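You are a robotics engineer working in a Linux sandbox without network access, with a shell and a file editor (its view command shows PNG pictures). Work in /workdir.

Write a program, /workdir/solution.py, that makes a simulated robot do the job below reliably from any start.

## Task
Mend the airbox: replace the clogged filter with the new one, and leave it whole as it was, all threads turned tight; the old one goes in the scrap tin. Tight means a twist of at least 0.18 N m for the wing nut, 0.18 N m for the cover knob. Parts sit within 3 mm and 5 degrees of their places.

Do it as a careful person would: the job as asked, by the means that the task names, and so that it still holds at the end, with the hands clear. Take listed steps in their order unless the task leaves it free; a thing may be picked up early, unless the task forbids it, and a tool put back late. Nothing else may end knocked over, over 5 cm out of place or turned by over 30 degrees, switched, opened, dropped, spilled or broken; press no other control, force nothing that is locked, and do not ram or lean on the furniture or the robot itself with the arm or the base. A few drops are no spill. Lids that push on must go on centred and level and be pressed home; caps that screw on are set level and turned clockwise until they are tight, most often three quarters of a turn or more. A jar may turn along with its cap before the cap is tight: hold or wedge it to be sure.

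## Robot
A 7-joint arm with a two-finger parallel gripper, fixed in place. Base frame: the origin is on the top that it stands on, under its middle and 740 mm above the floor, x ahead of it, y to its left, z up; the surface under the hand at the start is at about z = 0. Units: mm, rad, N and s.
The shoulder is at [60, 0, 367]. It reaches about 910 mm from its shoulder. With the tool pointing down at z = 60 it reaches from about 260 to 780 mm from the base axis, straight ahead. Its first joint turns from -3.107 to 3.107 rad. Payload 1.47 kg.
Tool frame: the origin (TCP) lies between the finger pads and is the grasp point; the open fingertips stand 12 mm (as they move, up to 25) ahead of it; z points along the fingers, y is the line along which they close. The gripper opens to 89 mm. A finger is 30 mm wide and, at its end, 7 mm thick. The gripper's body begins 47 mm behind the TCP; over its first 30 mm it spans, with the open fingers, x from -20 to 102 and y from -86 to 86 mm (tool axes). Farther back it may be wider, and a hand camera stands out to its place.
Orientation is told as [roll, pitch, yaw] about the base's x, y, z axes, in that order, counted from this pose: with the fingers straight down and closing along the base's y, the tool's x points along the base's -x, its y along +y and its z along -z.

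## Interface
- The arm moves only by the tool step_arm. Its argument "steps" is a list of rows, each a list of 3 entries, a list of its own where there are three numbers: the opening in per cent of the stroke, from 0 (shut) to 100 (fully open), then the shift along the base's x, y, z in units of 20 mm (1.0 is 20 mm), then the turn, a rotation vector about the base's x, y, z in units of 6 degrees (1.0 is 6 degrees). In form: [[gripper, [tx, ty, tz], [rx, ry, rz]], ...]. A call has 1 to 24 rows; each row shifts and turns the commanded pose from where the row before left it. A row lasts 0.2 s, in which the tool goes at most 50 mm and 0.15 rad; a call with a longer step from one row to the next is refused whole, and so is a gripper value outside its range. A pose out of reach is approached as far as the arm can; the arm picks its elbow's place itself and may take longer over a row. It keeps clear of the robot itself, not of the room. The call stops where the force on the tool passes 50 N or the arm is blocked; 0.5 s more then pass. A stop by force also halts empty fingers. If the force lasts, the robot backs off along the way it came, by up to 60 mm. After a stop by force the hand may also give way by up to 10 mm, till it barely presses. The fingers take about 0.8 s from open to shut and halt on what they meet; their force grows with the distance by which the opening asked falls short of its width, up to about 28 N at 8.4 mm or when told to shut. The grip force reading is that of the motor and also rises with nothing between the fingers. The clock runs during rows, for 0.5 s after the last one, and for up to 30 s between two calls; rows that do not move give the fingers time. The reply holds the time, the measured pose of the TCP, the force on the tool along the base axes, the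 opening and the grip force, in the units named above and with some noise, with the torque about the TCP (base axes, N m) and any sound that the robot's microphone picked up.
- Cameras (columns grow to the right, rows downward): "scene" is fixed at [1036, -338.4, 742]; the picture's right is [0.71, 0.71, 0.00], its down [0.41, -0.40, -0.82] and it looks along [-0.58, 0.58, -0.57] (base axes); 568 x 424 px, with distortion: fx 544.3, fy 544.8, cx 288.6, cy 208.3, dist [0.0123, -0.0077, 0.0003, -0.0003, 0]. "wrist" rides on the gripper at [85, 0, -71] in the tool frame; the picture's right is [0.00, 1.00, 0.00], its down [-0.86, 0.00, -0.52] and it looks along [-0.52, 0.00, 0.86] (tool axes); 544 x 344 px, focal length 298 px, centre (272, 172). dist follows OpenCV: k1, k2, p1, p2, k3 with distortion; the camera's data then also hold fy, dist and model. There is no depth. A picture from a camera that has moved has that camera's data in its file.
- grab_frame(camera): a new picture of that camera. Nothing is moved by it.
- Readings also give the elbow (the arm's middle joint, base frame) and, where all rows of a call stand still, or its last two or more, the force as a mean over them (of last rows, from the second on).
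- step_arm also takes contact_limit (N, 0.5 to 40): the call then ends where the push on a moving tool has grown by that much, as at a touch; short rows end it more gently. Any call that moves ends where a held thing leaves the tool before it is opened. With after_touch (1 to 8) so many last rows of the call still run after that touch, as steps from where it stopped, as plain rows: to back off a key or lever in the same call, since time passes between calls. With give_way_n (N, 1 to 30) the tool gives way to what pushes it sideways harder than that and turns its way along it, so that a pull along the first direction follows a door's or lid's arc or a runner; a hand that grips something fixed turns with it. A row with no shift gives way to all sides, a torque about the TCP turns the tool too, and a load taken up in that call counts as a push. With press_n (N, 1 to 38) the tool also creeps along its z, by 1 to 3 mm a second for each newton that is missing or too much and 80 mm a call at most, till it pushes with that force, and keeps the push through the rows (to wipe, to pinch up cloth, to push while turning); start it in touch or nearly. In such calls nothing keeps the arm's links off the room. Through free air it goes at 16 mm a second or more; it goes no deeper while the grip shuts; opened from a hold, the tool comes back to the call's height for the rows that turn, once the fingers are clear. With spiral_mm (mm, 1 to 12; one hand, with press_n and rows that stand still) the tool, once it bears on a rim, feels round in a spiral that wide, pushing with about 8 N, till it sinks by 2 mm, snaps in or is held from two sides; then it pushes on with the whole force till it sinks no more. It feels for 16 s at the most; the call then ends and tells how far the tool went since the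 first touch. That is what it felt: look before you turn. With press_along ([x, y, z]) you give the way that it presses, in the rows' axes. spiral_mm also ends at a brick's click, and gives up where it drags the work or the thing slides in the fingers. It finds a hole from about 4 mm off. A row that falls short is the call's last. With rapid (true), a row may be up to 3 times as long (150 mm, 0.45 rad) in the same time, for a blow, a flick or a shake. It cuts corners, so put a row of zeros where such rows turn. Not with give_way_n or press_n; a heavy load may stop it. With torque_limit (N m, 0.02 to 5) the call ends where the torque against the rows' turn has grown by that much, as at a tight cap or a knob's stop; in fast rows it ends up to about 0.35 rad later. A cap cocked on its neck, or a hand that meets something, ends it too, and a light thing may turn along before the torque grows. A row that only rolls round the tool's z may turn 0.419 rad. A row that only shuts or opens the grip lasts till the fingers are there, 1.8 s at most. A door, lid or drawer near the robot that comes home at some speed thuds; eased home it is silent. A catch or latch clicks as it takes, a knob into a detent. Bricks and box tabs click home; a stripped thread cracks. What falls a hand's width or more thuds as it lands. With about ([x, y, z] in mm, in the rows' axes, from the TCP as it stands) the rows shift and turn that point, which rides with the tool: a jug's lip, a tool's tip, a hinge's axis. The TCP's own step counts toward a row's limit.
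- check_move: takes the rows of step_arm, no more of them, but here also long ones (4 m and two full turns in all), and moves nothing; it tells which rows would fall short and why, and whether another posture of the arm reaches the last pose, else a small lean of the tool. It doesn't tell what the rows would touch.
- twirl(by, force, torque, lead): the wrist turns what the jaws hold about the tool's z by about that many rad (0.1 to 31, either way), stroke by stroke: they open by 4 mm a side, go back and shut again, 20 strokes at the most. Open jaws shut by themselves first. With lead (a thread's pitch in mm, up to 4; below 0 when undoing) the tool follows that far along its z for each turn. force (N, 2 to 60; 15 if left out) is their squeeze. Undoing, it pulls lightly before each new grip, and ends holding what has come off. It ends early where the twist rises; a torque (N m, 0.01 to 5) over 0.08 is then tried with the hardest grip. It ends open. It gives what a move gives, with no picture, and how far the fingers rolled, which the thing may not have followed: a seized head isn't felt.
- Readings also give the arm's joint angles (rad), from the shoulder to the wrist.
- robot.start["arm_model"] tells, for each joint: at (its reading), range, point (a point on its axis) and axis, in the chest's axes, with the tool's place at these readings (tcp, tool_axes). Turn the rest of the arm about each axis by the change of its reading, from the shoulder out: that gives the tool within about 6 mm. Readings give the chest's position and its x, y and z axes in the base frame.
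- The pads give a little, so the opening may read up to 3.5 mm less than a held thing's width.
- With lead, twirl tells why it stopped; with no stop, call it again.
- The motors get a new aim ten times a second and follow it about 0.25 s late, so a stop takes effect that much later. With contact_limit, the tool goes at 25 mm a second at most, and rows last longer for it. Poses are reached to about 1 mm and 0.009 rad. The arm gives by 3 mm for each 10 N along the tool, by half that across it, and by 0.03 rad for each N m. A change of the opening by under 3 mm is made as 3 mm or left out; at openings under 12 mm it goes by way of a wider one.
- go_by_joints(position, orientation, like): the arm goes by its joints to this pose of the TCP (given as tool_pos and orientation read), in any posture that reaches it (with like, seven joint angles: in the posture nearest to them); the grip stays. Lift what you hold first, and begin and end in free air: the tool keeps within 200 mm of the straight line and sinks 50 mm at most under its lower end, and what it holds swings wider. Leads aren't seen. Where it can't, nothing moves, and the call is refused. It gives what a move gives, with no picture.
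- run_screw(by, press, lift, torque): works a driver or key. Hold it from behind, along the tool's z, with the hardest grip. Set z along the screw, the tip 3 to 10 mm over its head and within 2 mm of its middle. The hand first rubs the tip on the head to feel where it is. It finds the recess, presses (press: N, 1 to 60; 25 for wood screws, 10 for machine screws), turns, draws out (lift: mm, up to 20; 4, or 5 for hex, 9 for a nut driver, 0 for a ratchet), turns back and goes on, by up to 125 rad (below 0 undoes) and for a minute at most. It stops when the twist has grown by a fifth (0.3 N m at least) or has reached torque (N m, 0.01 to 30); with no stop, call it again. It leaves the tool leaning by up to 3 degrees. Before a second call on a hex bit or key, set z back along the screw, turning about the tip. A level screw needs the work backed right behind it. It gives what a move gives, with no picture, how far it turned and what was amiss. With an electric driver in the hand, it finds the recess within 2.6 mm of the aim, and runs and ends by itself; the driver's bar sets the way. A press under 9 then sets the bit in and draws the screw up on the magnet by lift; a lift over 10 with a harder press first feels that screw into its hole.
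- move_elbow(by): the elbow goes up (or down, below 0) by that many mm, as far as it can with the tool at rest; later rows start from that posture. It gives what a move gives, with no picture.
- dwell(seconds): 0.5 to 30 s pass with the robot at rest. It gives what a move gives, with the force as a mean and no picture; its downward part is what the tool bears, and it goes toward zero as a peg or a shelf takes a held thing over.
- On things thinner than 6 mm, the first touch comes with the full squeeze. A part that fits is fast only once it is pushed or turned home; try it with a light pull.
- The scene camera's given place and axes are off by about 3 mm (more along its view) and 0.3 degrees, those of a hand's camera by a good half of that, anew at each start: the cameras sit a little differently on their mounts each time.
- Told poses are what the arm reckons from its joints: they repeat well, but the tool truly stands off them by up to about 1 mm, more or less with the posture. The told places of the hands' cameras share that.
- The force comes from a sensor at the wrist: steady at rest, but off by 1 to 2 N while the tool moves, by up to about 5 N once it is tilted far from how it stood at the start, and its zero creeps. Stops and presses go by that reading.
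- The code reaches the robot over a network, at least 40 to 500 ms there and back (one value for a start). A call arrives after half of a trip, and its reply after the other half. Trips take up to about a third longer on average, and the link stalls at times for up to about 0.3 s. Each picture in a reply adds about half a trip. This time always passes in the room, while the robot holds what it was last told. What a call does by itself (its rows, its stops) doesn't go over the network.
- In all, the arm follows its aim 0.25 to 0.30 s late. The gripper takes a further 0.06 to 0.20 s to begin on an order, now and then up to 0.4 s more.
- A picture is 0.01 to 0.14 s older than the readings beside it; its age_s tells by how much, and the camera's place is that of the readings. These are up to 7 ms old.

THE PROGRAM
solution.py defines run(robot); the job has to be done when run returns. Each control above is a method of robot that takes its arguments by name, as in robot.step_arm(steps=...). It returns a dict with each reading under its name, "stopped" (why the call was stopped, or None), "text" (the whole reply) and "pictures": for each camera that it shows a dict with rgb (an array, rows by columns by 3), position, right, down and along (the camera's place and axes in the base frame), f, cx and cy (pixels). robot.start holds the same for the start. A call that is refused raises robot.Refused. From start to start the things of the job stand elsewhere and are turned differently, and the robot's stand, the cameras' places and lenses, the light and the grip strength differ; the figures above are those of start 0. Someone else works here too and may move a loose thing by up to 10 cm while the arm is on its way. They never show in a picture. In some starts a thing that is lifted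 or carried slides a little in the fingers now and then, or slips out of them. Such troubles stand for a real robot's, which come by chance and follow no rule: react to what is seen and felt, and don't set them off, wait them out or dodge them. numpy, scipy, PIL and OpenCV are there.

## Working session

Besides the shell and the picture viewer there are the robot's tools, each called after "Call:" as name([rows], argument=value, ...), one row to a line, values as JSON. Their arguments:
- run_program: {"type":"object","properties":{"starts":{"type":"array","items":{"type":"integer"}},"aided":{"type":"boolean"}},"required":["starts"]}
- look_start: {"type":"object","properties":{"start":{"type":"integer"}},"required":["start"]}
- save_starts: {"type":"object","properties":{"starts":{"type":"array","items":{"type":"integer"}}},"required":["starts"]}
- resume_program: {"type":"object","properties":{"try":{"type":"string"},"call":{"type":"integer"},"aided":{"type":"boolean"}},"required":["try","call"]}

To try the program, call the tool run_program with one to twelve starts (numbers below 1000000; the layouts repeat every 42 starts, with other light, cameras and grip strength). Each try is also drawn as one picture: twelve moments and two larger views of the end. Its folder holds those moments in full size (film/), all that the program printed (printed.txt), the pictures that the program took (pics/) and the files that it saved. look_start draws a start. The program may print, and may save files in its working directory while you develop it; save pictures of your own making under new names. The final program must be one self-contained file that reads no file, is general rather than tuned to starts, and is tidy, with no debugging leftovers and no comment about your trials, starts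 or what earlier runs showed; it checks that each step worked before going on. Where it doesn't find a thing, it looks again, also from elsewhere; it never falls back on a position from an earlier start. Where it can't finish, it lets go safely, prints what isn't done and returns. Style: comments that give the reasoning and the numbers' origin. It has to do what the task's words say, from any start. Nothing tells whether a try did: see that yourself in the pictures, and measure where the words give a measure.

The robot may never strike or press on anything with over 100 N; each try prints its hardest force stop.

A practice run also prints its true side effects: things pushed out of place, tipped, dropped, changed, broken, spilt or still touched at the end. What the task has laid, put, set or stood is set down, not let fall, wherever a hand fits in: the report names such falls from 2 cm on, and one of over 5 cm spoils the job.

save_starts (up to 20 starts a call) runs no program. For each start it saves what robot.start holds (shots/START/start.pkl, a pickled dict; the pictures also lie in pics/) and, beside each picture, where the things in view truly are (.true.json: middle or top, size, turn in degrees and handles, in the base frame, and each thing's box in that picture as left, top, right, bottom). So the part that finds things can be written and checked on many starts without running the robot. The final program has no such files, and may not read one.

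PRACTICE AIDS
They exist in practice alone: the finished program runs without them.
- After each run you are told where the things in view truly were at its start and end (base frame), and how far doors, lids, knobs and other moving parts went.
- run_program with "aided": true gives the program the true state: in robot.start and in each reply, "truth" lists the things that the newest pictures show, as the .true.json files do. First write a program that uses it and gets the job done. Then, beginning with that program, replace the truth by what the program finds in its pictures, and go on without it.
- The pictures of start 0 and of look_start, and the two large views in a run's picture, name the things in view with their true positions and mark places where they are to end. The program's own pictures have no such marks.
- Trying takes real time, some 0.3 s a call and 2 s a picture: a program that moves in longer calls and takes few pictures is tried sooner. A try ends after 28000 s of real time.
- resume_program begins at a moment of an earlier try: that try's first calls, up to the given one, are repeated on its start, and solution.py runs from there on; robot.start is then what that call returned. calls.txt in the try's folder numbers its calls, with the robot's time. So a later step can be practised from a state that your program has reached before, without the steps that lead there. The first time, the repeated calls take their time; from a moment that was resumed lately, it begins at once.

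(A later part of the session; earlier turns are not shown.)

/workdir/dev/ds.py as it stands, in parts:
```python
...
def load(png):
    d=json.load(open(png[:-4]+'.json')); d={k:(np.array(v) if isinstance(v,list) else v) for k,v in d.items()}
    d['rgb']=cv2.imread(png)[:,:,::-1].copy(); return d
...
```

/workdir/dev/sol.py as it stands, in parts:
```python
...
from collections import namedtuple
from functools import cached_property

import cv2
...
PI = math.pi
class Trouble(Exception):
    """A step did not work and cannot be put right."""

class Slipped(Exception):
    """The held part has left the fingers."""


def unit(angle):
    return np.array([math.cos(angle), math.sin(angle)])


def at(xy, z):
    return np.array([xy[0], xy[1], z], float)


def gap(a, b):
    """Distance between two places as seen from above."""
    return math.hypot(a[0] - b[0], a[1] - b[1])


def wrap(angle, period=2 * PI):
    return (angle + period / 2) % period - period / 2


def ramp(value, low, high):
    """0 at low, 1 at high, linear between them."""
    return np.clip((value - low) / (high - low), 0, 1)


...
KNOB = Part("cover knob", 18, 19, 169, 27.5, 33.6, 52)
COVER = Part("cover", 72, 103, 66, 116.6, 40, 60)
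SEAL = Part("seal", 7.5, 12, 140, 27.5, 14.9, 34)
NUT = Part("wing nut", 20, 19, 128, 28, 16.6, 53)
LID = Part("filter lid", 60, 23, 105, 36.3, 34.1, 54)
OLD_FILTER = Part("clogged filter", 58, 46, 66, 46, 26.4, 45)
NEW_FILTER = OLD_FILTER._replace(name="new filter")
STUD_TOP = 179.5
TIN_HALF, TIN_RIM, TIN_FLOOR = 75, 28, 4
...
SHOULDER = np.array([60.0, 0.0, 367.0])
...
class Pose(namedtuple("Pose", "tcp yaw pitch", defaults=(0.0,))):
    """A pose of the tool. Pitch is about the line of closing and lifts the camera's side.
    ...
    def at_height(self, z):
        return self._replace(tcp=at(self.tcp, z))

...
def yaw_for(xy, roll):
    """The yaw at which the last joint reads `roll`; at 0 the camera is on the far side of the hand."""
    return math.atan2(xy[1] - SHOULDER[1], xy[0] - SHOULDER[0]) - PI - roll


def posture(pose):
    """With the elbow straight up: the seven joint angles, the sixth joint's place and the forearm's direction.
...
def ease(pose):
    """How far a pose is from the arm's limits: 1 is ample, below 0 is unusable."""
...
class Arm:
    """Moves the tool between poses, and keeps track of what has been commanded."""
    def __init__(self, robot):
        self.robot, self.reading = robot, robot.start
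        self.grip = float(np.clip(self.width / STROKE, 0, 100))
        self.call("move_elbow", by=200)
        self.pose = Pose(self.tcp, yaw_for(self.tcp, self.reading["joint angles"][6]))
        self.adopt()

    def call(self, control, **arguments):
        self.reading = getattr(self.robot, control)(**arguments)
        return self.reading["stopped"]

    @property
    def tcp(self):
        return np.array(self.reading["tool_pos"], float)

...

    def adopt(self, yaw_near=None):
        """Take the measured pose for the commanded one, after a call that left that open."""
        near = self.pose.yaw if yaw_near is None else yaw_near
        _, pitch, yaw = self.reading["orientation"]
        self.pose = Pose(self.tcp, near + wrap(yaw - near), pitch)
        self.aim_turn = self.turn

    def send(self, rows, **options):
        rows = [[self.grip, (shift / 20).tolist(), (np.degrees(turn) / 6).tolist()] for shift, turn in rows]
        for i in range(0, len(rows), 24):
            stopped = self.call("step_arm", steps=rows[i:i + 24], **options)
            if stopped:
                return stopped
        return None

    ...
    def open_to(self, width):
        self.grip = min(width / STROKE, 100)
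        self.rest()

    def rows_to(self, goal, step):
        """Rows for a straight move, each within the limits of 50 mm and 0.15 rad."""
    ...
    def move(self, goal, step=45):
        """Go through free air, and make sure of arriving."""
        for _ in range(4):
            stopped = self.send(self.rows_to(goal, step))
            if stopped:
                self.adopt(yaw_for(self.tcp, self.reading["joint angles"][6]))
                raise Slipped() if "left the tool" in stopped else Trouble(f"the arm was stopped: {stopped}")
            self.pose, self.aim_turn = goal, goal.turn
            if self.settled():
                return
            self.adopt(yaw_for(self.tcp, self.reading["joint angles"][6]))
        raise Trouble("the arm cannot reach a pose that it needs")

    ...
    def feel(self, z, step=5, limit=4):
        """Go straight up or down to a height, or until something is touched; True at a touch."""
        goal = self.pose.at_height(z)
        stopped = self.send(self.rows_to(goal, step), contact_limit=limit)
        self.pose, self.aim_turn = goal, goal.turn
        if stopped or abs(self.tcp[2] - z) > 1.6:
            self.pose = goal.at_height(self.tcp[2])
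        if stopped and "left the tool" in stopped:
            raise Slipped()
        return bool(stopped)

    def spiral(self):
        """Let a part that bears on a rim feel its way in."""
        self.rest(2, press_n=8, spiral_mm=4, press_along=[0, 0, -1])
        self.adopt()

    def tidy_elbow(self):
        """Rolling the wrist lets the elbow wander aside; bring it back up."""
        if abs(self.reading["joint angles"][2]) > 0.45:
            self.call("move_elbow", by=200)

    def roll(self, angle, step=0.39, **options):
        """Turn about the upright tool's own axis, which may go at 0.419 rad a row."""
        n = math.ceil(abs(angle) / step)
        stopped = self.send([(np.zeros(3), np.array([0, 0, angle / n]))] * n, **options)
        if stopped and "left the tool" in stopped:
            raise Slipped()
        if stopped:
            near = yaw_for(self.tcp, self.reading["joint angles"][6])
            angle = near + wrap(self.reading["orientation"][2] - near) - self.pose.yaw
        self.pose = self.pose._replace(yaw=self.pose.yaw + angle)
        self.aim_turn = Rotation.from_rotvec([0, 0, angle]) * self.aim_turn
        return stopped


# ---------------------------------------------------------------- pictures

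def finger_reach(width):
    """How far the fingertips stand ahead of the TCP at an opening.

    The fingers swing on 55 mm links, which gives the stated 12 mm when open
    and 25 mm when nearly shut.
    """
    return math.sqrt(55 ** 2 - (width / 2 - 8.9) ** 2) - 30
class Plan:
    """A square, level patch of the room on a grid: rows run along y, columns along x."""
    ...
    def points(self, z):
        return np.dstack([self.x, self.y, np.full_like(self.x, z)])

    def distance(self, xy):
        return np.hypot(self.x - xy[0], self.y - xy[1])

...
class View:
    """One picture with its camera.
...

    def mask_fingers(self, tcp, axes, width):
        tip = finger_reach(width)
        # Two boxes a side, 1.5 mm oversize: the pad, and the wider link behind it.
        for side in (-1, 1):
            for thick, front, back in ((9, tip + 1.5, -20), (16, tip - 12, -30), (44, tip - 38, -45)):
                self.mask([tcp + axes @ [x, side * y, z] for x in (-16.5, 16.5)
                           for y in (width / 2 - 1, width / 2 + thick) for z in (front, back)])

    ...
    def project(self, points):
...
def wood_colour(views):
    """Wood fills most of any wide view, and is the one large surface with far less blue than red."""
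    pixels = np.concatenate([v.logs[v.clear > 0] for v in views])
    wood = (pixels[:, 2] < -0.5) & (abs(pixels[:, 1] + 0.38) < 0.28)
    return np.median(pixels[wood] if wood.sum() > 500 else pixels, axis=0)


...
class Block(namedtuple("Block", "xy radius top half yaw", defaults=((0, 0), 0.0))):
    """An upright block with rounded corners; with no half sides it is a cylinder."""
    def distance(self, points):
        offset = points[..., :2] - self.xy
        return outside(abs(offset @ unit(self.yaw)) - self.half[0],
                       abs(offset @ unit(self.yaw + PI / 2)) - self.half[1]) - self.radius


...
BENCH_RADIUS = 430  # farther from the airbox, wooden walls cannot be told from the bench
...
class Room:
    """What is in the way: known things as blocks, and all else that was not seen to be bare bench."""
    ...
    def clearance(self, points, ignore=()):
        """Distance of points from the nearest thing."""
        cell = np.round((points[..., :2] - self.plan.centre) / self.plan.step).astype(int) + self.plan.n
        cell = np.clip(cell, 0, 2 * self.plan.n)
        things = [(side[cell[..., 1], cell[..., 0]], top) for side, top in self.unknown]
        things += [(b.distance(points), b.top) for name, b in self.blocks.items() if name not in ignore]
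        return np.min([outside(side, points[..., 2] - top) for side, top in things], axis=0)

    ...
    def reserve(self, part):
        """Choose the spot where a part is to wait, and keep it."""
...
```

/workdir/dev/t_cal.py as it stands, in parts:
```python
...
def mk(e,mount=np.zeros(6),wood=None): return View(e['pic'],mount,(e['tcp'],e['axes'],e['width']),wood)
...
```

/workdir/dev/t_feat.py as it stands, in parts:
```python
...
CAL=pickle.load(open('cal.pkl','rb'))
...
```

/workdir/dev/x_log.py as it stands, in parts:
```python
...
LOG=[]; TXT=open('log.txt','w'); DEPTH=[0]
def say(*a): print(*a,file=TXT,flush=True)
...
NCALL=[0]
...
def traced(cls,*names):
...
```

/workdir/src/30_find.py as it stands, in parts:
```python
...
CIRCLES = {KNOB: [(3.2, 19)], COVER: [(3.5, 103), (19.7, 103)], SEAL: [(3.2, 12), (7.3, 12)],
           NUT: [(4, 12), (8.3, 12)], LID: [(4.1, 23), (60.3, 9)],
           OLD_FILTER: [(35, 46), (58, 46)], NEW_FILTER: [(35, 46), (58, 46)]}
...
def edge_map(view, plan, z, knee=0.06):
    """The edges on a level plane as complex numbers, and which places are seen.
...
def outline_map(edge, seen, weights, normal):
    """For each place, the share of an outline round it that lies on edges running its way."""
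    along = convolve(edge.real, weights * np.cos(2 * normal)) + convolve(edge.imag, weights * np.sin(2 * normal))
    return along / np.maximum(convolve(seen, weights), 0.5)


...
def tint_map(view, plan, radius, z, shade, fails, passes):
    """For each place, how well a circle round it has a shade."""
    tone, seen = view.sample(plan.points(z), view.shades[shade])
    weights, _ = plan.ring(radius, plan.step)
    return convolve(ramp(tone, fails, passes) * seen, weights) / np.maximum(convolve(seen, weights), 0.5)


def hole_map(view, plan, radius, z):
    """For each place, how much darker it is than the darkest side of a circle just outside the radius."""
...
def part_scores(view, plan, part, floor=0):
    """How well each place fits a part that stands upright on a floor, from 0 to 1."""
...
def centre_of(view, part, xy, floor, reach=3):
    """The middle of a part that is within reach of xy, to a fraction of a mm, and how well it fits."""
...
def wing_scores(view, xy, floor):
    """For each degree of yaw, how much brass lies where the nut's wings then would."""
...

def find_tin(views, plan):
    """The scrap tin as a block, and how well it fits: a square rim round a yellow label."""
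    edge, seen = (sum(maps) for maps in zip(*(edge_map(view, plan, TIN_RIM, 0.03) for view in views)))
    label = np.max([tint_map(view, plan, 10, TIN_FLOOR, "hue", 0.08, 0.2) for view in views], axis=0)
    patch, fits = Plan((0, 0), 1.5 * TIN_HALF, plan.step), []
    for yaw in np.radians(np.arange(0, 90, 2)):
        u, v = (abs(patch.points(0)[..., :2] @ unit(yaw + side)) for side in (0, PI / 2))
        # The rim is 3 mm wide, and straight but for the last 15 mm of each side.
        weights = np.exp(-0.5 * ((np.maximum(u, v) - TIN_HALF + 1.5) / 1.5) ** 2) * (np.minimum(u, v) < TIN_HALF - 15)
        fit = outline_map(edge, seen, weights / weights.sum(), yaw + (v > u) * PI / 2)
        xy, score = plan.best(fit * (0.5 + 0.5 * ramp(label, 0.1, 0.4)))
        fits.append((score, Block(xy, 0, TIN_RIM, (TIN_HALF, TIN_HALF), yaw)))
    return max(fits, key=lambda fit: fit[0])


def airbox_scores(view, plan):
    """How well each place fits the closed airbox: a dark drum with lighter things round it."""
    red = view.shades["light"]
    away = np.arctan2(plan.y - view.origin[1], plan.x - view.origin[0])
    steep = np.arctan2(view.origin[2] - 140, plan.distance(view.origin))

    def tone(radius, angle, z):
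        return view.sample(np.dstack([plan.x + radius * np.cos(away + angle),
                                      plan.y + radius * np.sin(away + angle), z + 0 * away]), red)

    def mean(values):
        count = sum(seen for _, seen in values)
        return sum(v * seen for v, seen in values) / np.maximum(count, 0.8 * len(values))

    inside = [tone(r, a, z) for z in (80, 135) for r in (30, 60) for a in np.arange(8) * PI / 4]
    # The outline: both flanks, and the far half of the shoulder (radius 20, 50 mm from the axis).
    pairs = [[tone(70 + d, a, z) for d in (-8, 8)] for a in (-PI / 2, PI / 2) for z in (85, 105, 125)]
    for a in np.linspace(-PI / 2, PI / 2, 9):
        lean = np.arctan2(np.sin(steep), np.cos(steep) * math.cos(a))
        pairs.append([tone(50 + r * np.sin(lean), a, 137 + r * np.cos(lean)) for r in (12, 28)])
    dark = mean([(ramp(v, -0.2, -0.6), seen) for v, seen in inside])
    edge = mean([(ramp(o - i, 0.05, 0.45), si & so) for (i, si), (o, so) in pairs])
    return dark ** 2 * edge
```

```bash
cd /workdir
python3 - <<'E'
s=open('src/10_head.py').read()
s=s.replace('''class Slipped(Exception):
    """The held part has left the fingers."""
''','''class Setback(Exception):
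    """A step did not work, and is worth another try."""


class Slipped(Setback):
    """The held part has left the fingers."""
''')
open('src/10_head.py','w').write(s)

s=open('src/15_arm.py').read()
a=s.index('    def tidy_elbow'); b=s.index('    def roll(')
s=s[:a]+'''    def tidy_elbow(self):
        """Turning the hand lets the elbow wander aside, towards the joints' limits; bring it back up.

        By joints, and at most 0.4 rad at a time, so that the tool strays by no more than 6 mm.
        """
        for _ in range(5):
            joints = np.array(self.reading["joint angles"])
            if abs(joints[2]) < 0.3:
                return
            like = joints + min(1, 0.4 / abs(joints[2])) * (posture(self.pose)[0] - joints)
            try:
                stopped = self.call("go_by_joints", position=self.tcp.tolist(),
                                    orientation=list(self.reading["orientation"]), like=like.tolist())
            except self.robot.Refused:
                return
            self.adopt()
            self.check(stopped)

    def fly(self, goal):
        """A long move through free air, in legs that are too short for the elbow to go far astray."""
        start = self.pose
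        legs = math.ceil(len(self.rows_to(goal, 45)) / 8)
        for leg in range(1, legs + 1):
            self.move(start.towards(goal, leg / legs))
            self.tidy_elbow()

'''+s[b:]
s=s.replace('''                self.adopt(yaw_for(self.tcp, self.reading["joint angles"][6]))
                raise Slipped() if "left the tool" in stopped else Trouble(f"the arm was stopped: {stopped}")
''','''                self.adopt()
                self.check(stopped)
''')
s=s.replace('''            self.adopt(yaw_for(self.tcp, self.reading["joint angles"][6]))
        raise Trouble("the arm cannot''','''            self.adopt()
        raise Trouble("the arm cannot''')
a=s.index('    def adopt('); b=s.index('    def send(')
s=s[:a]+'''    def adopt(self):
        """Take the measured pose for the commanded one, after a call that left that open."""
        wound = yaw_for(self.tcp, self.reading["joint angles"][6])
        _, pitch, yaw = self.reading["orientation"]
        self.pose, self.aim_turn = Pose(self.tcp, wound + wrap(yaw - wound), pitch), self.turn

'''+s[b:]
s=s.replace('''        self.pose = Pose(self.tcp, yaw_for(self.tcp, self.reading["joint angles"][6]))
        self.adopt()
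''','''        self.adopt()
''')
s=s.replace('''        self.reading = getattr(self.robot, control)(**arguments)
        return self.reading["stopped"]
''','''        """Use one of the robot's controls; returns why it was stopped, if it was."""
        self.reading = getattr(self.robot, control)(**arguments)
        stopped = self.reading["stopped"]
        if stopped and "left the tool" in stopped:
            self.adopt()
            raise Slipped("it slipped out of the fingers")
        return stopped
''')
s=s.replace('''        if stopped and "left the tool" in stopped:
            raise Slipped()
''','')
s=s.replace('''                self.adopt()
                self.check(stopped)
''','''                self.adopt()
                raise Trouble(f"the arm was stopped: {stopped}")
''')
s=s.replace('''            self.adopt()
            self.check(stopped)
''','''            self.adopt()
            if stopped:
                raise Trouble(f"the arm was stopped: {stopped}")
''')
open('src/15_arm.py','w').write(s)

s=open('src/30_find.py').read()
a=s.index('def find_tin('); b=s.index('def airbox_scores(')
s=s[:a]+'''def find_tin(views, plan, empty=True):
    """How well the scrap tin fits at best, and its block: a square rim, round a yellow label while it is empty."""
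    edge, seen = (sum(maps) for maps in zip(*(edge_map(view, plan, TIN_RIM, 0.03) for view in views)))
    label = np.max([tint_map(view, plan, 10, TIN_FLOOR, "hue", 0.08, 0.2) for view in views], axis=0)
    patch, fits = Plan((0, 0), 1.5 * TIN_HALF, plan.step), []
    for yaw in np.radians(np.arange(0, 90, 2)):
        u, v = (abs(patch.points(0)[..., :2] @ unit(yaw + side)) for side in (0, PI / 2))
        # The rim is straight but for the last 15 mm of each side.
        weights = np.exp(-0.5 * ((np.maximum(u, v) - TIN_HALF) / 1.5) ** 2) * (np.minimum(u, v) < TIN_HALF - 15)
        fit = outline_map(edge, seen, weights / weights.sum(), yaw + (v > u) * PI / 2)
        xy, score = plan.best(fit * (0.5 + 0.5 * ramp(label, 0.1, 0.4)) if empty else fit)
        fits.append((score, Block(xy, 0, TIN_RIM, (TIN_HALF, TIN_HALF), yaw)))
    return max(fits, key=lambda fit: fit[0])


'''+s[b:]
s=s.rstrip()+'''


def calibrate(views, axis):
    """The airbox's axis and the error of the camera's mount, from the knob's socket as seen from all sides.

    The nearest views come first. The axis comes out in the arm's own reckoning, which is what
    the moves need. Returns None if the socket is not there.
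    """
    (radius, height), = CIRCLES[KNOB]
    top, sightings, reach = KNOB.seat + height, [], 30
    for view in views:
        plan = Plan(axis, reach + 8, 0.5)
        xy, depth = plan.best(hole_map(view, plan, radius, top) * (plan.distance(axis) < reach))
        xy, fit = centre_of(view, KNOB, xy, KNOB.seat)
        if depth > 0.3 and fit > 0.5:
            sightings.append((view, view.project(at(xy, top))))
            axis, reach = xy, 10

    def misfit(x):
        # Each term is scaled by its scatter: 0.4 px, 2 mm and 0.003 rad for the mount, 0.5 mm in height.
        pixels = [np.subtract(view.corrected(x[:6]).project(x[6:]), seen) for view, seen in sightings]
        return np.r_[np.ravel(pixels) / 0.4, x[:3] / 2, x[3:6] / 0.003, (x[8] - top) / 0.5]

    if len(sightings) >= 4:
        fit = least_squares(misfit, np.r_[np.zeros(6), axis, top], loss="soft_l1", f_scale=2)
        if np.median(abs(fit.fun)) < 2:
            return fit.x[6:8], fit.x[:6]
    return None


'''
open('src/30_find.py','w').write(s)

s=open('src/20_view.py').read()
s=s.replace('''    def mask_fingers(self''','''    def corrected(self, mount, wood=None):
        return View(self.picture, mount, self.hand, wood)

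    def mask_fingers(self''')
open('src/20_view.py','w').write(s)
E
cat > src/50_scout.py <<'E'
# ---------------------------------------------------------------- moving about and looking

TRAVEL_Z = 240  # empty fingers pass 25 mm over the closed airbox
ABOVE_ALL = 300  # and here over the leaflet, which is 265 mm high
FOUND = 0.45  # of a score of 1; other things with a hole stay under this once they are marked down


class Grip(namedtuple("Grip", "side pitch")):
    """A way to hold a part: by its middle, or a filter by its wall, which is at 43.3 mm to one side."""

    def pose(self, xy, z, yaw):
        # The pads' patch of contact, 9.5 mm ahead of the TCP, is to lie at the wall's mid line.
        offset = 9.5 * math.sin(self.pitch) * unit(yaw) + self.side * 43.3 * unit(yaw + PI / 2)
        return Pose(at(xy + offset, z), yaw, self.pitch)

    def poses(self, xy, z, yaw=0.0, period=PI / 12):
        """All poses within the wrist's range whose yaw is `yaw` and a whole number of periods."""
        middle = yaw_for(xy, 0)
        count = int(PI / period) + 1
        yaws = middle + wrap(yaw - middle, period) + period * np.arange(-count, count + 1)
        return [self.pose(xy, z, y) for y in yaws if abs(y - middle) < 2.8]


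UPRIGHT = Grip(0, 0.0)


def within_reach(xy, far=650):
    """The nearest place over which the upright hand can turn freely, high up."""
    way = xy - SHOULDER[:2]
    return SHOULDER[:2] + way * np.clip(np.linalg.norm(way), 320, far) / np.linalg.norm(way)


class Scout:
    """Takes the hand's camera about the room, and finds things with it."""

    def __init__(self, robot):
        self.scene, self.arm = View(robot.start["pictures"]["scene"]), Arm(robot)
        self.mount, self.wood = np.zeros(6), None
        self.axis = self.room = None

    def travel(self, pose, z=TRAVEL_Z):
        """Go up, and across until over a pose."""
        arm = self.arm
        if arm.pose.tcp[2] < z - 2:
            arm.move(arm.pose.at_height(z))
        if not pose.pitch and abs(arm.pose.pitch) < 0.02:
            turn = yaw_for(arm.pose.tcp, yaw_for(pose.tcp, pose.yaw)) - arm.pose.yaw
            if abs(turn) > 0.8:
                arm.roll(turn)
                arm.tidy_elbow()
        arm.fly(pose.at_height(z))

    def best_pose(self, poses, width, ignore):
        """The pose with most room, also for the way down to it; of equals, the least turn from here."""
        def score(pose):
            merit = min(self.room.merit(p, width, ignore) for p in (pose, pose.at_height(TRAVEL_Z)))
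            return merit - 2 * abs(pose.yaw - self.arm.pose.yaw)
        return max(poses, key=score)

    def look(self):
        """A picture from the hand, after a row of rest, since it may be 0.14 s older than its pose."""
        arm = self.arm
        arm.rest()
        arm.call("grab_frame", camera="wrist")
        return View(arm.reading["pictures"]["wrist"], self.mount, (arm.tcp, arm.axes, arm.width), self.wood)

    def look_at(self, xy):
        """A picture of a place from travelling height; the camera sees little behind itself."""
        centre = within_reach(xy)
        poses = [p for p in UPRIGHT.poses(centre, TRAVEL_Z) if (xy - centre) @ unit(p.yaw) > -30]
        self.travel(self.best_pose(poses, 89, []))
        self.arm.open_to(89)
        return self.look()

    def look_round(self, xy, z):
        """Four pictures from over a place, a quarter turn apart."""
        arm = self.arm
        way = math.copysign(1, arm.reading["joint angles"][6])
        self.travel(Pose(at(xy, z), yaw_for(xy, way * 0.75 * PI)), max(z, ABOVE_ALL))
        arm.move(arm.pose.at_height(z))
        views = [self.look()]
        for _ in range(3):
            arm.roll(way * PI / 2)
            views.append(self.look())
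        return views

    def viewpoints(self, xy):
        """Ever wider looks for something that should be at xy: (views, the patch to search)."""
        if self.room:
            yield [self.look_at(xy)], (xy, 190)
        for centre in [xy] + [self.axis + 150 * unit(k * PI / 2) for k in range(4)]:
            yield self.look_round(within_reach(centre), ABOVE_ALL), (centre, 340)

    def survey(self):
        """Find the airbox, then the new filter, the tin and the free bench around it."""
        self.arm.open_to(89)
        for guess in self.airbox_guesses():
            high = self.look_round(within_reach(guess, 600), 400)
            self.wood = wood_colour(high)
            plan = Plan(guess, 120, 4)
            guess, score = plan.best(np.mean([airbox_scores(v.corrected(self.mount, self.wood), plan) for v in high], axis=0))
            found = score > 0.3 and calibrate(self.look_round(guess, TRAVEL_Z) + high, guess)
            if found:
                break
        else:
            raise Trouble("the airbox was not found")
        self.axis, self.mount = found
        high = [view.corrected(self.mount, self.wood) for view in high]
        first = [(high, (self.axis, BENCH_RADIUS))]
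        xy = self.search_part(NEW_FILTER, chain(first, self.viewpoints(self.axis)))
        tin = self.search_tin(chain(first, self.viewpoints(self.axis)))
        self.room = Room(self.axis, high, {"airbox": Block(self.axis, 78, KNOB.seat + KNOB.height), "tin": tin,
                                           NEW_FILTER.name: Block(xy, NEW_FILTER.radius, NEW_FILTER.height)})

    def airbox_guesses(self):
        """Places that look like the airbox. The scene camera suggests where the hand's camera looks first."""
        plan = Plan(SHOULDER, 800, 10)
        bearing = np.arctan2(plan.y, plan.x - SHOULDER[0])
        reach = (plan.distance(SHOULDER) > 250) & (abs(bearing) < 1.9)
        hint = (airbox_scores(self.scene, plan) + 0.01) * reach
        while hint.any():
            towards = bearing.flat[np.argmax(hint)]
            # Swing round on a circle well inside the room's walls, with the camera facing outwards.
            now = math.atan2(self.arm.tcp[1], self.arm.tcp[0] - SHOULDER[0])
            for angle in np.linspace(now, min(towards, 1.6), math.ceil(abs(towards - now) / 0.7) + 1)[1:]:
                xy = SHOULDER[:2] + 380 * unit(angle)
                self.arm.fly(Pose(at(xy, 400), yaw_for(xy, math.copysign(2.5, self.arm.reading["joint angles"][6]))))
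            score = airbox_scores(self.look(), plan) * reach
            guess, best = plan.best((score + hint) * (score > 0.35))
            if best:
                yield guess
            hint *= abs(bearing - towards) > 0.4

    def search_part(self, part, looks):
        """Where a part stands on the bench, from the first of the looks that shows it."""
        for views, patch in looks:
            plan = Plan(*patch, 1 if part.radius < 50 else 1.5)
            score = np.max([part_scores(view, plan, part) for view in views], axis=0)
            if self.room:
                score *= np.where(self.room.clearance(plan.points(0), [part.name]) > 0, 1, 0.6)
            xy, best = plan.best(score)
            if best > FOUND:
                return xy
        raise Setback(f"the {part.name} was not found")

    @staticmethod
    def search_tin(looks):
        for views, patch in looks:
            score, tin = find_tin(views, Plan(*patch, 2))
            if score > 0.55:
                return tin
        raise Trouble("the scrap tin was not found")

    def wings_on_stud(self):
        """The yaw of the nut's wings, from two sides, as the seal and the stud may hide one."""
        pose = self.best_pose(UPRIGHT.poses(self.axis, STUD_TOP + 33), 89, ["airbox"])
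        self.travel(pose)
        self.arm.open_to(89)
        self.arm.move(pose)
        scores = wing_scores(self.look(), self.axis, NUT.seat)
        self.arm.roll(math.copysign(PI / 2, self.arm.reading["joint angles"][6]))
        return math.radians(np.argmax(scores + wing_scores(self.look(), self.axis, NUT.seat)))


E
cat > src/60_job.py <<'E'
# ---------------------------------------------------------------- the job

STACK = (KNOB, COVER, SEAL, NUT, LID)
CARRY = STUD_TOP + 18  # height of a carried part's underside; it may slide down by some mm
# The upright hand's body would meet the stud while it holds a filter, so the hand is pitched.
WALL_GRIPS = [Grip(side, pitch) for side in (-1, 1) for pitch in (-0.42, 0.44, 0.6)]
THREAD_START = {KNOB: 175, NUT: 135.5}  # height of the underside where the thread takes
# A stroke brings the same shape back between the fingers: five of six lobes, or the other wing.
STROKE_ANGLE = {KNOB: 5 * PI / 3, NUT: PI}
LEAD = 1 / (2 * PI)  # mm for each rad
TIGHT = 0.3  # N m: the 0.18 asked, and more than the 0.08 by which a reading scatters


class Job(Scout):
    def __init__(self, robot):
        super().__init__(robot)
        self.loose = {NEW_FILTER}  # the parts that stand on the bench; the others are on the airbox
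        self.held = None  # (part, grip)
        self.wings = 0.0  # yaw of the nut, once it is tight again

    # ---- taking and setting down

    def sight(self, part):
        """Find a loose part anew, as it may have been moved."""
        blocks = self.room.blocks
        try:
            xy = self.search_part(part, self.viewpoints(blocks[part.name].xy))
        except Setback:
            self.loose.remove(part)
            raise
        blocks[part.name] = blocks[part.name]._replace(xy=xy)
        return xy

    def grasp(self, part, pose, grip=UPRIGHT):
        """Go to a part and close on it."""
        arm = self.arm
        self.travel(pose)
        arm.open_to(part.opening)
        arm.move(pose.at_height(pose.tcp[2] + 32), step=30)
        if part in self.loose:
            # A last look from close by, which is also the most exact one.
            xy, view = self.room.blocks[part.name].xy, self.look()
            plan = Plan(xy, part.radius + 30, 1)
            seen, score = plan.best(part_scores(view, plan, part) * (plan.distance(xy) < 12))
            if score < 0.3:
                raise Setback(f"the {part.name} has been moved")
            pose = pose._replace(tcp=pose.tcp + at(centre_of(view, part, seen, 0)[0] - xy, 0))
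            arm.move(pose.at_height(pose.tcp[2] + 32))
        if not arm.feel(pose.tcp[2]):
            arm.open_to(0)
            # The pads give up to 3.5 mm, and the seal gives too.
            if -4 < arm.width - part.width < 2.5:
                self.held = part, grip
                return
        self.release(part)
        if part not in self.loose:
            self.miss(part, self.axis)
        raise Setback(f"the {part.name} was missed")

    def miss(self, part, xy):
        """Note that a part has to be looked for on the bench, beginning at xy."""
        self.loose.add(part)
        self.room.blocks[part.name] = Block(xy, part.radius, part.height)

    def lift(self):
        """Raise the held part to carrying height; along the stud with care, in case it catches."""
        arm, (part, _) = self.arm, self.held
        if gap(arm.tcp, self.axis) > 60:
            arm.move(arm.pose.at_height(CARRY + part.hold), step=30)
        elif arm.pose.tcp[2] < CARRY + part.hold - 2 and arm.feel(CARRY + part.hold, limit=15):
            raise Trouble(f"the {part.name} catches on something")

    def carry(self, pose):
        self.lift()
        self.travel(pose, self.arm.pose.tcp[2])

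    def release(self, part):
        self.held = None
        self.arm.open_to(part.opening)
        self.arm.move(self.arm.pose.at_height(self.arm.pose.tcp[2] + 35), step=20)

    def set_down(self, pose):
        """Carry the held part to a pose, and lower it until it stands."""
        arm, (part, _) = self.arm, self.held
        self.carry(pose)
        rest = pose.tcp[2]
        arm.move(pose.at_height(rest + 55), step=30)
        touched = arm.feel(rest + 8) or arm.feel(rest - 8, step=1.5, limit=3)
        # A part that has slid in the fingers lands early, but not by as much as the tin's rim is high.
        if not touched or arm.tcp[2] > rest + 17:
            raise Setback(f"the {part.name} cannot be set down")
        self.release(part)

    def park(self):
        """Set the held part on its spot on the bench."""
        part, grip = self.held
        if part.name not in self.room.blocks:
            self.room.reserve(part)
        poses = grip.poses(self.room.blocks[part.name].xy, part.hold)
        self.set_down(self.best_pose(poses, part.opening, [part.name]))
        self.loose.add(part)

    def slide_on(self, pose):
        """Carry the held part over the stud, and lower it until the hand is at a pose."""
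        arm, rest = self.arm, pose.tcp[2]
        self.carry(pose)
        for spirals in (1, 1, 0):
            if not arm.feel(rest + 5, step=3):
                arm.feel(rest - 4, step=1.5, limit=3)
            if arm.tcp[2] > rest + 1.5 and spirals:
                arm.spiral()
            if arm.tcp[2] < rest + 1.5:
                return
        raise Setback(f"the {self.held[0].name} does not go on")

    # ---- threads

    def unscrew(self, part):
        """Turn a part off its thread, stroke by stroke; ends with it held."""
        arm, stroke = self.arm, STROKE_ANGLE[part]
        poses = UPRIGHT.poses(self.axis, part.seat + part.hold, *((self.wings_on_stud(), PI) if part is NUT else ()))
        pose = min(poses, key=lambda p: abs(yaw_for(self.axis, p.yaw) - stroke / 2))
        self.grasp(part, pose)
        for n in range(round(12 * 2 * PI / stroke)):
            arm.roll(stroke)
            # A light pull tells whether the thread still holds.
            if not arm.feel(arm.pose.tcp[2] + 9, step=1.5, limit=7):
                return
            self.regrip(part, pose, min(part.seat + (n + 1) * stroke * LEAD, THREAD_START[part]))
        raise Trouble(f"the {part.name} does not come off")

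    def regrip(self, part, pose, underside):
        """Let go, turn back to the start of a stroke, and close again where the part has got to."""
        arm = self.arm
        arm.open_to(part.opening)
        arm.roll(pose.yaw - arm.pose.yaw)
        arm.move(pose.at_height(underside + part.hold))
        arm.open_to(0)

    def screw_on(self, part, pose):
        """Turn the held part, which rests on the start of its thread, until it is tight."""
        arm, stroke = self.arm, STROKE_ANGLE[part]
        for n in range(round(12 * 2 * PI / stroke)):
            end = pose.yaw - stroke
            while arm.pose.yaw > end + 0.02:
                if arm.roll(end - arm.pose.yaw, torque_limit=0.22) and self.tighten():
                    return
            self.regrip(part, pose, max(THREAD_START[part] - (n + 1) * stroke * LEAD, part.seat))
        raise Trouble(f"the {part.name} does not get tight")

    def tighten(self):
        """After a stop by torque, go on in steps of about 0.06 N m; True once two readings show it tight."""
        readings = []
        for _ in range(14):
            self.arm.roll(-0.05)
            readings.append(self.arm.reading["wrist_torque"][2])
            if sum(torque > TIGHT for torque in readings) == 2:
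                return True
            if len(readings) > 5 and max(readings[-3:]) < 0.1:
                break
        return False

    # ---- the parts on the stud

    def pick_up(self, part):
        """Take one of the stack's parts from the bench or from the stud."""
        if part in self.loose:
            xy = self.sight(part)
            across = (math.radians(np.argmax(wing_scores(self.look_at(xy), xy, 0))), PI) if part is NUT else ()
            self.grasp(part, self.best_pose(UPRIGHT.poses(xy, part.hold, *across), part.opening, [part.name]))
        elif part in THREAD_START:
            self.unscrew(part)
        else:
            # The seal sits between the nut's wings, so the fingers go either side of those.
            across = (self.wings_on_stud(), PI) if part is SEAL else ()
            poses = UPRIGHT.poses(self.axis, part.seat + part.hold, *across)
            self.grasp(part, self.best_pose(poses, part.opening, ["airbox"]))

    def take_off(self, part):
        self.pick_up(part)
        self.park()

    def put_on(self, part):
        self.pick_up(part)
        z = THREAD_START.get(part, part.seat) + part.hold
        if part in THREAD_START:
            pose = Pose(at(self.axis, z), yaw_for(self.axis, -STROKE_ANGLE[part] / 2))
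        else:
            poses = UPRIGHT.poses(self.axis, z, *((self.wings, PI) if part is SEAL else ()))
            pose = self.best_pose(poses, part.opening, ["airbox"])
        self.slide_on(pose)
        if part in THREAD_START:
            self.screw_on(part, pose)
        self.leave_on_airbox(part)
        if part is NUT:
            self.wings = self.wings_on_stud()

    def leave_on_airbox(self, part):
        self.loose.discard(part)
        self.room.blocks.pop(part.name, None)
        self.release(part)

    # ---- the filters

    def pick_up_filter(self, part, xy, floor, name):
        """Take a filter with a grip that also suits the named place where it is to go; returns the pose there."""
        source = (self.sight(part), 0, part.name) if part in self.loose else (self.axis, part.seat, "airbox")
        top = CARRY + part.hold

        def options(grip, xy, floor, name):
            return [(min(self.room.merit(p, part.opening, [name]) for p in (pose, pose.at_height(top))), pose)
                    for pose in grip.poses(xy, floor + part.hold, period=0.3)]

        # The tighter end decides; then come more room at both ends, little turning and little pitch.
        plans = [(min(m, n) + 0.05 * (m + n) - 2 * abs(a.yaw - b.yaw) - 10 * abs(grip.pitch), grip, a, b)
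                 for grip in WALL_GRIPS
                 for (m, a), (n, b) in product(options(grip, *source), options(grip, xy, floor, name))]
        for _, grip, a, b in sorted(plans, key=lambda plan: -plan[0])[:200]:
            if all(ease(a.towards(b, t).at_height(top)) > 0 for t in np.linspace(0, 1, 9)):
                self.grasp(part, a, grip)
                return b
        raise Trouble(f"no way is found to carry the {part.name}")

    def scrap(self, part):
        blocks = self.room.blocks
        tin = blocks["tin"] = self.search_tin(self.viewpoints(blocks["tin"].xy))
        pose = self.pick_up_filter(part, tin.xy, TIN_FLOOR, "tin")
        # Set 5 mm off the middle, so that the outer finger has room inside the tin.
        self.set_down(pose._replace(tcp=pose.tcp - at(5 * self.held[1].side * unit(pose.yaw + PI / 2), 0)))
        view, plan = self.look_at(tin.xy), Plan(tin.xy, 130, 1.5)
        xy, score = plan.best(part_scores(view, plan, part, TIN_FLOOR))
        fit, seen = find_tin([view], Plan(tin.xy, 180, 2), empty=False)
        if score < 0.2 or fit < 0.4 or seen.distance(xy) > 5 - part.radius:
            self.miss(part, tin.xy)
            raise Setback(f"the {part.name} is not in the tin")
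        blocks["tin"] = tin._replace(top=TIN_FLOOR + part.height)
        blocks.pop(part.name, None)

    def fit(self, part):
        self.slide_on(self.pick_up_filter(part, self.axis, part.seat, "airbox"))
        self.leave_on_airbox(part)

    # ---- the whole

    def steps(self):
        return ([(f"take off the {part.name}", self.take_off, part) for part in STACK]
                + [("put the clogged filter in the tin", self.scrap, OLD_FILTER), ("fit the new filter", self.fit, NEW_FILTER)]
                + [(f"put on the {part.name}", self.put_on, part) for part in reversed(STACK)])

    def prepare(self):
        self.survey()
        for part in sorted(STACK, key=lambda part: -part.radius):
            self.room.reserve(part)

    def attempt(self, step, part):
        """Do a step; after a setback, begin it again from wherever the part has got to."""
        for tries_left in range(5, -1, -1):
            try:
                if self.held:
                    self.park()
                return step(part)
            except Setback as setback:
                if not tries_left:
                    raise
                print(f"Trying again with the {part.name}: {setback}.")
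                if isinstance(setback, Slipped):
                    self.after_slip(part)

    def after_slip(self, part):
        """What slips out over the stud falls onto it; elsewhere it has to be looked for."""
        place, self.held = self.arm.tcp[:2], None
        self.arm.open_to(part.opening)
        if gap(place, self.axis) < (50 if part.radius == OLD_FILTER.radius else 4):
            self.loose.discard(part)
        else:
            self.miss(part, place)

    def withdraw(self):
        """Set down whatever is still held, and take the hand clear."""
        arm = self.arm
        if self.held:
            with suppress(Setback, Trouble):
                self.park()
        if self.held:
            with suppress(Slipped):
                arm.feel(self.held[0].hold)
            self.release(self.held[0])
        arm.move(arm.pose.at_height(max(arm.pose.tcp[2], ABOVE_ALL)))


def run(robot):
    job = Job(robot)
    to_do = job.steps()
    try:
        job.prepare()
        while to_do:
            job.attempt(*to_do[0][1:])
            to_do.pop(0)
        print("The airbox is mended, and the clogged filter is in the tin.")
    except (Setback, Trouble, robot.Refused) as trouble:
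        print(f"Giving up: {trouble}. Not done: {', '.join(name for name, _, _ in to_do)}.")
    with suppress(Setback, Trouble, robot.Refused):
        job.withdraw()
E
python3 - <<'E'
s=open('/workdir/src/10_head.py').read()
s=s.replace('from functools import cached_property\n','from contextlib import suppress\nfrom functools import cached_property\nfrom itertools import chain, product\n')
open('/workdir/src/10_head.py','w').write(s)
E
cat > dev/x_trace.py <<'E'
# ======== development: log pictures (and truth when aided), without using it
TN={'cover knob':'cover knob','cover':'airbox cover','seal':'stud seal','wing nut':'wing nut','filter lid':'filter lid','new filter':'new filter','clogged filter':'clogged filter'}
STK=[]
_look=Scout.look
def _l(self):
    v=_look(self); arm=self.arm; tag='/'.join(f.name for f in traceback.extract_stack()[-7:-1] if f.name not in('g','_logged','attempt','run','_run'))
    e=dict(tag=tag,pic=v.picture,tcp=arm.tcp,axes=arm.axes,width=arm.width,truth=arm.reading.get('truth',[]),clock=arm.reading['clock'],call=NCALL[0],cam='wrist',mount=self.mount,wood=self.wood,axis=self.axis)
    LOG.append(e); say('   PIC',len(LOG)-1,tag,*[f"{x['name']}:{np.round(x['centre']).astype(int).tolist()}y{x['yaw']:.0f}t{x['tilt']}" for x in e['truth'] if x['name'] in TN.values()]); return v
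Scout.look=_l
def spy(name,fmt):
    f=globals()[name]
    def g(*a,**k):
        r=f(*a,**k); say('   =',name,fmt(r,*a)); return r
    globals()[name]=g
spy('calibrate',lambda r,*a:r and (np.round(r[0],1).tolist(),np.round(r[1],3).tolist()))
spy('find_tin',lambda r,*a:(round(r[0],2),r[1].xy.tolist()))
spy('part_scores',lambda r,v,plan,P,*a:(P.name,round(float(r.max()),2),plan.best(r)[0].round().tolist()))
spy('airbox_scores',lambda r,v,plan:(round(float(r.max()),2),plan.best(r)[0].round().tolist()))
spy('wing_scores',lambda r,*a:(round(float(r.max()),2),int(np.argmax(r))))
traced(Job,'survey','take_off','park','pick_up','put_on','scrap','fit','slide_on','screw_on','unscrew','tighten','set_down','sight','after_slip','withdraw')
_run=run; _print=print
def print(*a): say('PRINT',*a); _print(*[str(x)[:110] for x in a],f'#{NCALL[0]}')
def run(robot):
    try: _run(robot)
    except Exception as ex: say(traceback.format_exc()); _print('CRASH',repr(ex),[f.name for f in traceback.extract_tb(ex.__traceback__) if f.name!='g'][2:],'#',NCALL[0])
    pickle.dump(LOG,open('log.pkl','wb'))
E
python3 dev/build.py x_log.py x_trace.py; cd dev; python3 -c "
from t_feat import *
for f,(p,wood) in list(CAL.items())[::3]:
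    L=pickle.load(open(f,'rb')); V=[mk(e,wood=wood) for e in L if e['tag']=='near']+[mk(e,wood=wood) for e in L if e['tag']=='high']
    t=time.time(); pl=Plan(p[6:8]+20,120,4); g,s=pl.best(np.mean([airbox_scores(v,pl) for v in V[4:]],0))
    r=calibrate(V,g); print(round(s,2),round(gap(g,p[6:8])),np.round(r[0]-p[6:8],2),np.round(r[1][:3]-p[:3],1),round(time.time()-t,1))
"; python3 -m pyflakes sol.py 2>&1 | head
```

```text
0.79 4 [0.04 0.06] [ 0.  -0.1  0.6] 0.4
0.7 6 [0.02 0.07] [-0.   0.   0.8] 0.5
0.86 0 [ 0.09 -0.02] [ 0.  -0.   1.1] 0.3
0.73 4 [ 0.04 -0.01] [ 0.  -0.   0.4] 0.5
0.79 6 [0.01 0.05] [ 0.1 -0.1 -0.3] 0.3
0.88 0 [-0.03 -0.04] [ 0.  -0.   0.3] 0.5
0.6 6 [0.05 0.06] [-0.  -0.   0.9] 0.5
0.51 6 [0.04 0.05] [ 0.  -0.1  0.6] 0.4
0.64 6 [0.06 0.08] [-0.  -0.1  1.2] 0.3
0.67 6 [0.04 0.05] [ 0.1 -0.   0.6] 0.4
python3.13: No module named pyflakes
```

Call:
run_program(starts=[7,15,2,12], aided=true)

```text
start 7: the program crashed; ended at 1 s after 1 calls; force stops 0; side effects: none; picture: runs/022_start7/film.png
truly, at the start (base frame, mm): new filter middle [59.0, 394.0, 23.0], turned 141.0 degrees; airbox cover middle [170.0, 509.0, 117.0], turned 45.0 degrees; cover knob middle [170.0, 509.0, 178.0], turned 45.0 degrees; air scrap top [367.0, 640.0, 4.0], turned 36.0 degrees
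truly, at the end (base frame, mm): new filter middle [59.0, 394.0, 23.0], turned 141.0 degrees; airbox cover middle [170.0, 509.0, 117.0], turned 45.0 degrees; cover knob middle [170.0, 509.0, 178.0], turned 45.0 degrees; air scrap top [367.0, 640.0, 4.0], turned 36.0 degrees
Traceback (most recent call last):
  File "solution.py", line 1200, in run
    try: _run(robot)
         ~~~~^^^^^^^
  File "solution.py", line 1129, in run
    job = Job(robot)
  File "solution.py", line 853, in __init__
    super().__init__(robot)
    ~~~~~~~~~~~~~~~~^^^^^^^
  File "solution.py", line 710, in __init__
    self.scene, self.arm = View(robot.start["pictures"]["scene"]), Arm(robot)
                                                                   ~~~^^^^^^^
  File "solution.py", line 145, in __init__
    self.call("move_elbow", by=200)
    ~~~~~~~~~^^^^^^^^^^^^^^^^^^^^^^
  File "solution.py", line 1158, in _logged
    say(f"  #{NCALL[0]} {self.reading['clock']:.0f}",control[:4],d,','.join(f'{a[:6]}={b}' for a,b in k.items() if a!='steps'),short(self.reading))
    ~~~^^^^^^^^^^^^^^^^^^^^^^^^^^^^^^^^^^^^^^^^^^^^^^^^^^^^^^^^^^^^^^^^^^^^^^^^^^^^^^^^^^^^^^^^^^^^^^^^^^^^^^^^^^^^^^^^^^^^^^^^^^^^^^^^^^^^^^^^^^^^
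  File "solution.py", line 1146, in say
    def say(*a): print(*a,file=TXT,flush=True)
                 ~~~~~^^^^^^^^^^^^^^^^^^^^^^^^
TypeError: print() got an unexpected keyword argument 'file'

During handling of the above exception, another exception occurred:

Traceback (most recent call last):
  File "solution.py", line 1201, in run
    except Exception as ex: say(traceback.format_exc()); _print('CRASH',repr(ex),[f.name for f in traceback.extract_tb(ex.__traceback__) if f.name!='g'][2:],'#',NCALL[0])
                            ~~~^^^^^^^^^^^^^^^^^^^^^^^^
  File "solution.py", line 1146, in say
    def say(*a): print(*a,file=TXT,flush=True)
                 ~~~~~^^^^^^^^^^^^^^^^^^^^^^^^
TypeError: print() got an unexpected keyword argument 'file'

start 15: the program crashed; ended at 1 s after 1 calls; force stops 0; side effects: none; picture: runs/022_start15/film.png
truly, at the start (base frame, mm): new filter middle [248.0, 366.0, 23.0], turned 88.0 degrees; airbox cover middle [241.0, 580.0, 117.0], turned 45.0 degrees; cover knob middle [241.0, 580.0, 178.0], turned 45.0 degrees; air scrap top [449.0, 584.0, 4.0], turned 32.0 degrees
truly, at the end (base frame, mm): new filter middle [248.0, 366.0, 23.0], turned 88.0 degrees; airbox cover middle [241.0, 580.0, 117.0], turned 45.0 degrees; cover knob middle [241.0, 580.0, 178.0], turned 45.0 degrees; air scrap top [449.0, 584.0, 4.0], turned 32.0 degrees
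Traceback (most recent call last):
  File "solution.py", line 1200, in run
    try: _run(robot)
         ~~~~^^^^^^^
  File "solution.py", line 1129, in run
    job = Job(robot)
  File "solution.py", line 853, in __init__
    super().__init__(robot)
    ~~~~~~~~~~~~~~~~^^^^^^^
  File "solution.py", line 710, in __init__
    self.scene, self.arm = View(robot.start["pictures"]["scene"]), Arm(robot)
                                                                   ~~~^^^^^^^
  File "solution.py", line 145, in __init__
    self.call("move_elbow", by=200)
    ~~~~~~~~~^^^^^^^^^^^^^^^^^^^^^^
  File "solution.py", line 1158, in _logged
    say(f"  #{NCALL[0]} {self.reading['clock']:.0f}",control[:4],d,','.join(f'{a[:6]}={b}' for a,b in k.items() if a!='steps'),short(self.reading))
    ~~~^^^^^^^^^^^^^^^^^^^^^^^^^^^^^^^^^^^^^^^^^^^^^^^^^^^^^^^^^^^^^^^^^^^^^^^^^^^^^^^^^^^^^^^^^^^^^^^^^^^^^^^^^^^^^^^^^^^^^^^^^^^^^^^^^^^^^^^^^^^^
  File "solution.py", line 1146, in say
    def say(*a): print(*a,file=TXT,flush=True)
                 ~~~~~^^^^^^^^^^^^^^^^^^^^^^^^
TypeError: print() got an unexpected keyword argument 'file'

During handling of the above exception, another exception occurred:

Traceback (most recent call last):
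  File "solution.py", line 1201, in run
    except Exception as ex: say(traceback.format_exc()); _print('CRASH',repr(ex),[f.name for f in traceback.extract_tb(ex.__traceback__) if f.name!='g'][2:],'#',NCALL[0])
                            ~~~^^^^^^^^^^^^^^^^^^^^^^^^
  File "solution.py", line 1146, in say
    def say(*a): print(*a,file=TXT,flush=True)
                 ~~~~~^^^^^^^^^^^^^^^^^^^^^^^^
TypeError: print() got an unexpected keyword argument 'file'

start 2: the program crashed; ended at 2 s after 1 calls; force stops 0; side effects: none; picture: runs/022_start2/film.png
truly, at the start (base frame, mm): new filter middle [304.0, 142.0, 23.0], turned 132.0 degrees; airbox cover middle [480.0, 240.0, 117.0], turned 0.0 degrees; cover knob middle [480.0, 240.0, 178.0], turned 0.0 degrees; air scrap top [688.0, 250.0, 4.0], turned 11.0 degrees
truly, at the end (base frame, mm): new filter middle [304.0, 142.0, 23.0], turned 132.0 degrees; airbox cover middle [480.0, 240.0, 117.0], turned 0.0 degrees; cover knob middle [480.0, 240.0, 178.0], turned 0.0 degrees; air scrap top [688.0, 250.0, 4.0], turned 11.0 degrees
Traceback (most recent call last):
  File "solution.py", line 1200, in run
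    try: _run(robot)
         ~~~~^^^^^^^
  File "solution.py", line 1129, in run
    job = Job(robot)
  File "solution.py", line 853, in __init__
    super().__init__(robot)
    ~~~~~~~~~~~~~~~~^^^^^^^
  File "solution.py", line 710, in __init__
    self.scene, self.arm = View(robot.start["pictures"]["scene"]), Arm(robot)
                                                                   ~~~^^^^^^^
  File "solution.py", line 145, in __init__
    self.call("move_elbow", by=200)
    ~~~~~~~~~^^^^^^^^^^^^^^^^^^^^^^
  File "solution.py", line 1158, in _logged
    say(f"  #{NCALL[0]} {self.reading['clock']:.0f}",control[:4],d,','.join(f'{a[:6]}={b}' for a,b in k.items() if a!='steps'),short(self.reading))
    ~~~^^^^^^^^^^^^^^^^^^^^^^^^^^^^^^^^^^^^^^^^^^^^^^^^^^^^^^^^^^^^^^^^^^^^^^^^^^^^^^^^^^^^^^^^^^^^^^^^^^^^^^^^^^^^^^^^^^^^^^^^^^^^^^^^^^^^^^^^^^^^
  File "solution.py", line 1146, in say
    def say(*a): print(*a,file=TXT,flush=True)
                 ~~~~~^^^^^^^^^^^^^^^^^^^^^^^^
TypeError: print() got an unexpected keyword argument 'file'

During handling of the above exception, another exception occurred:

Traceback (most recent call last):
  File "solution.py", line 1201, in run
    except Exception as ex: say(traceback.format_exc()); _print('CRASH',repr(ex),[f.name for f in traceback.extract_tb(ex.__traceback__) if f.name!='g'][2:],'#',NCALL[0])
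                            ~~~^^^^^^^^^^^^^^^^^^^^^^^^
  File "solution.py", line 1146, in say
    def say(*a): print(*a,file=TXT,flush=True)
                 ~~~~~^^^^^^^^^^^^^^^^^^^^^^^^
TypeError: print() got an unexpected keyword argument 'file'

start 12: the program crashed; ended at 1 s after 1 calls; force stops 0; side effects: none; picture: runs/022_start12/film.png
truly, at the start (base frame, mm): new filter middle [341.0, 79.0, 23.0], turned -121.0 degrees; airbox cover middle [380.0, 240.0, 117.0], turned 0.0 degrees; cover knob middle [380.0, 240.0, 178.0], turned 0.0 degrees; air scrap top [616.0, 203.0, 4.0], turned -14.0 degrees; leaflet middle [523.0, 485.0, 133.0], turned 10.0 degrees
truly, at the end (base frame, mm): new filter middle [341.0, 79.0, 23.0], turned -121.0 degrees; airbox cover middle [380.0, 240.0, 117.0], turned 0.0 degrees; cover knob middle [380.0, 240.0, 178.0], turned 0.0 degrees; air scrap top [616.0, 203.0, 4.0], turned -14.0 degrees; leaflet middle [523.0, 485.0, 133.0], turned 10.0 degrees
Traceback (most recent call last):
  File "solution.py", line 1200, in run
    try: _run(robot)
         ~~~~^^^^^^^
  File "solution.py", line 1129, in run
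    job = Job(robot)
  File "solution.py", line 853, in __init__
    super().__init__(robot)
    ~~~~~~~~~~~~~~~~^^^^^^^
  File "solution.py", line 710, in __init__
    self.scene, self.arm = View(robot.start["pictures"]["scene"]), Arm(robot)
                                                                   ~~~^^^^^^^
  File "solution.py", line 145, in __init__
    self.call("move_elbow", by=200)
    ~~~~~~~~~^^^^^^^^^^^^^^^^^^^^^^
  File "solution.py", line 1158, in _logged
    say(f"  #{NCALL[0]} {self.reading['clock']:.0f}",control[:4],d,','.join(f'{a[:6]}={b}' for a,b in k.items() if a!='steps'),short(self.reading))
    ~~~^^^^^^^^^^^^^^^^^^^^^^^^^^^^^^^^^^^^^^^^^^^^^^^^^^^^^^^^^^^^^^^^^^^^^^^^^^^^^^^^^^^^^^^^^^^^^^^^^^^^^^^^^^^^^^^^^^^^^^^^^^^^^^^^^^^^^^^^^^^^
  File "solution.py", line 1146, in say
    def say(*a): print(*a,file=TXT,flush=True)
                 ~~~~~^^^^^^^^^^^^^^^^^^^^^^^^
TypeError: print() got an unexpected keyword argument 'file'

During handling of the above exception, another exception occurred:

Traceback (most recent call last):
  File "solution.py", line 1201, in run
    except Exception as ex: say(traceback.format_exc()); _print('CRASH',repr(ex),[f.name for f in traceback.extract_tb(ex.__traceback__) if f.name!='g'][2:],'#',NCALL[0])
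                            ~~~^^^^^^^^^^^^^^^^^^^^^^^^
  File "solution.py", line 1146, in say
    def say(*a): print(*a,file=TXT,flush=True)
                 ~~~~~^^^^^^^^^^^^^^^^^^^^^^^^
TypeError: print() got an unexpected keyword argument 'file'
```

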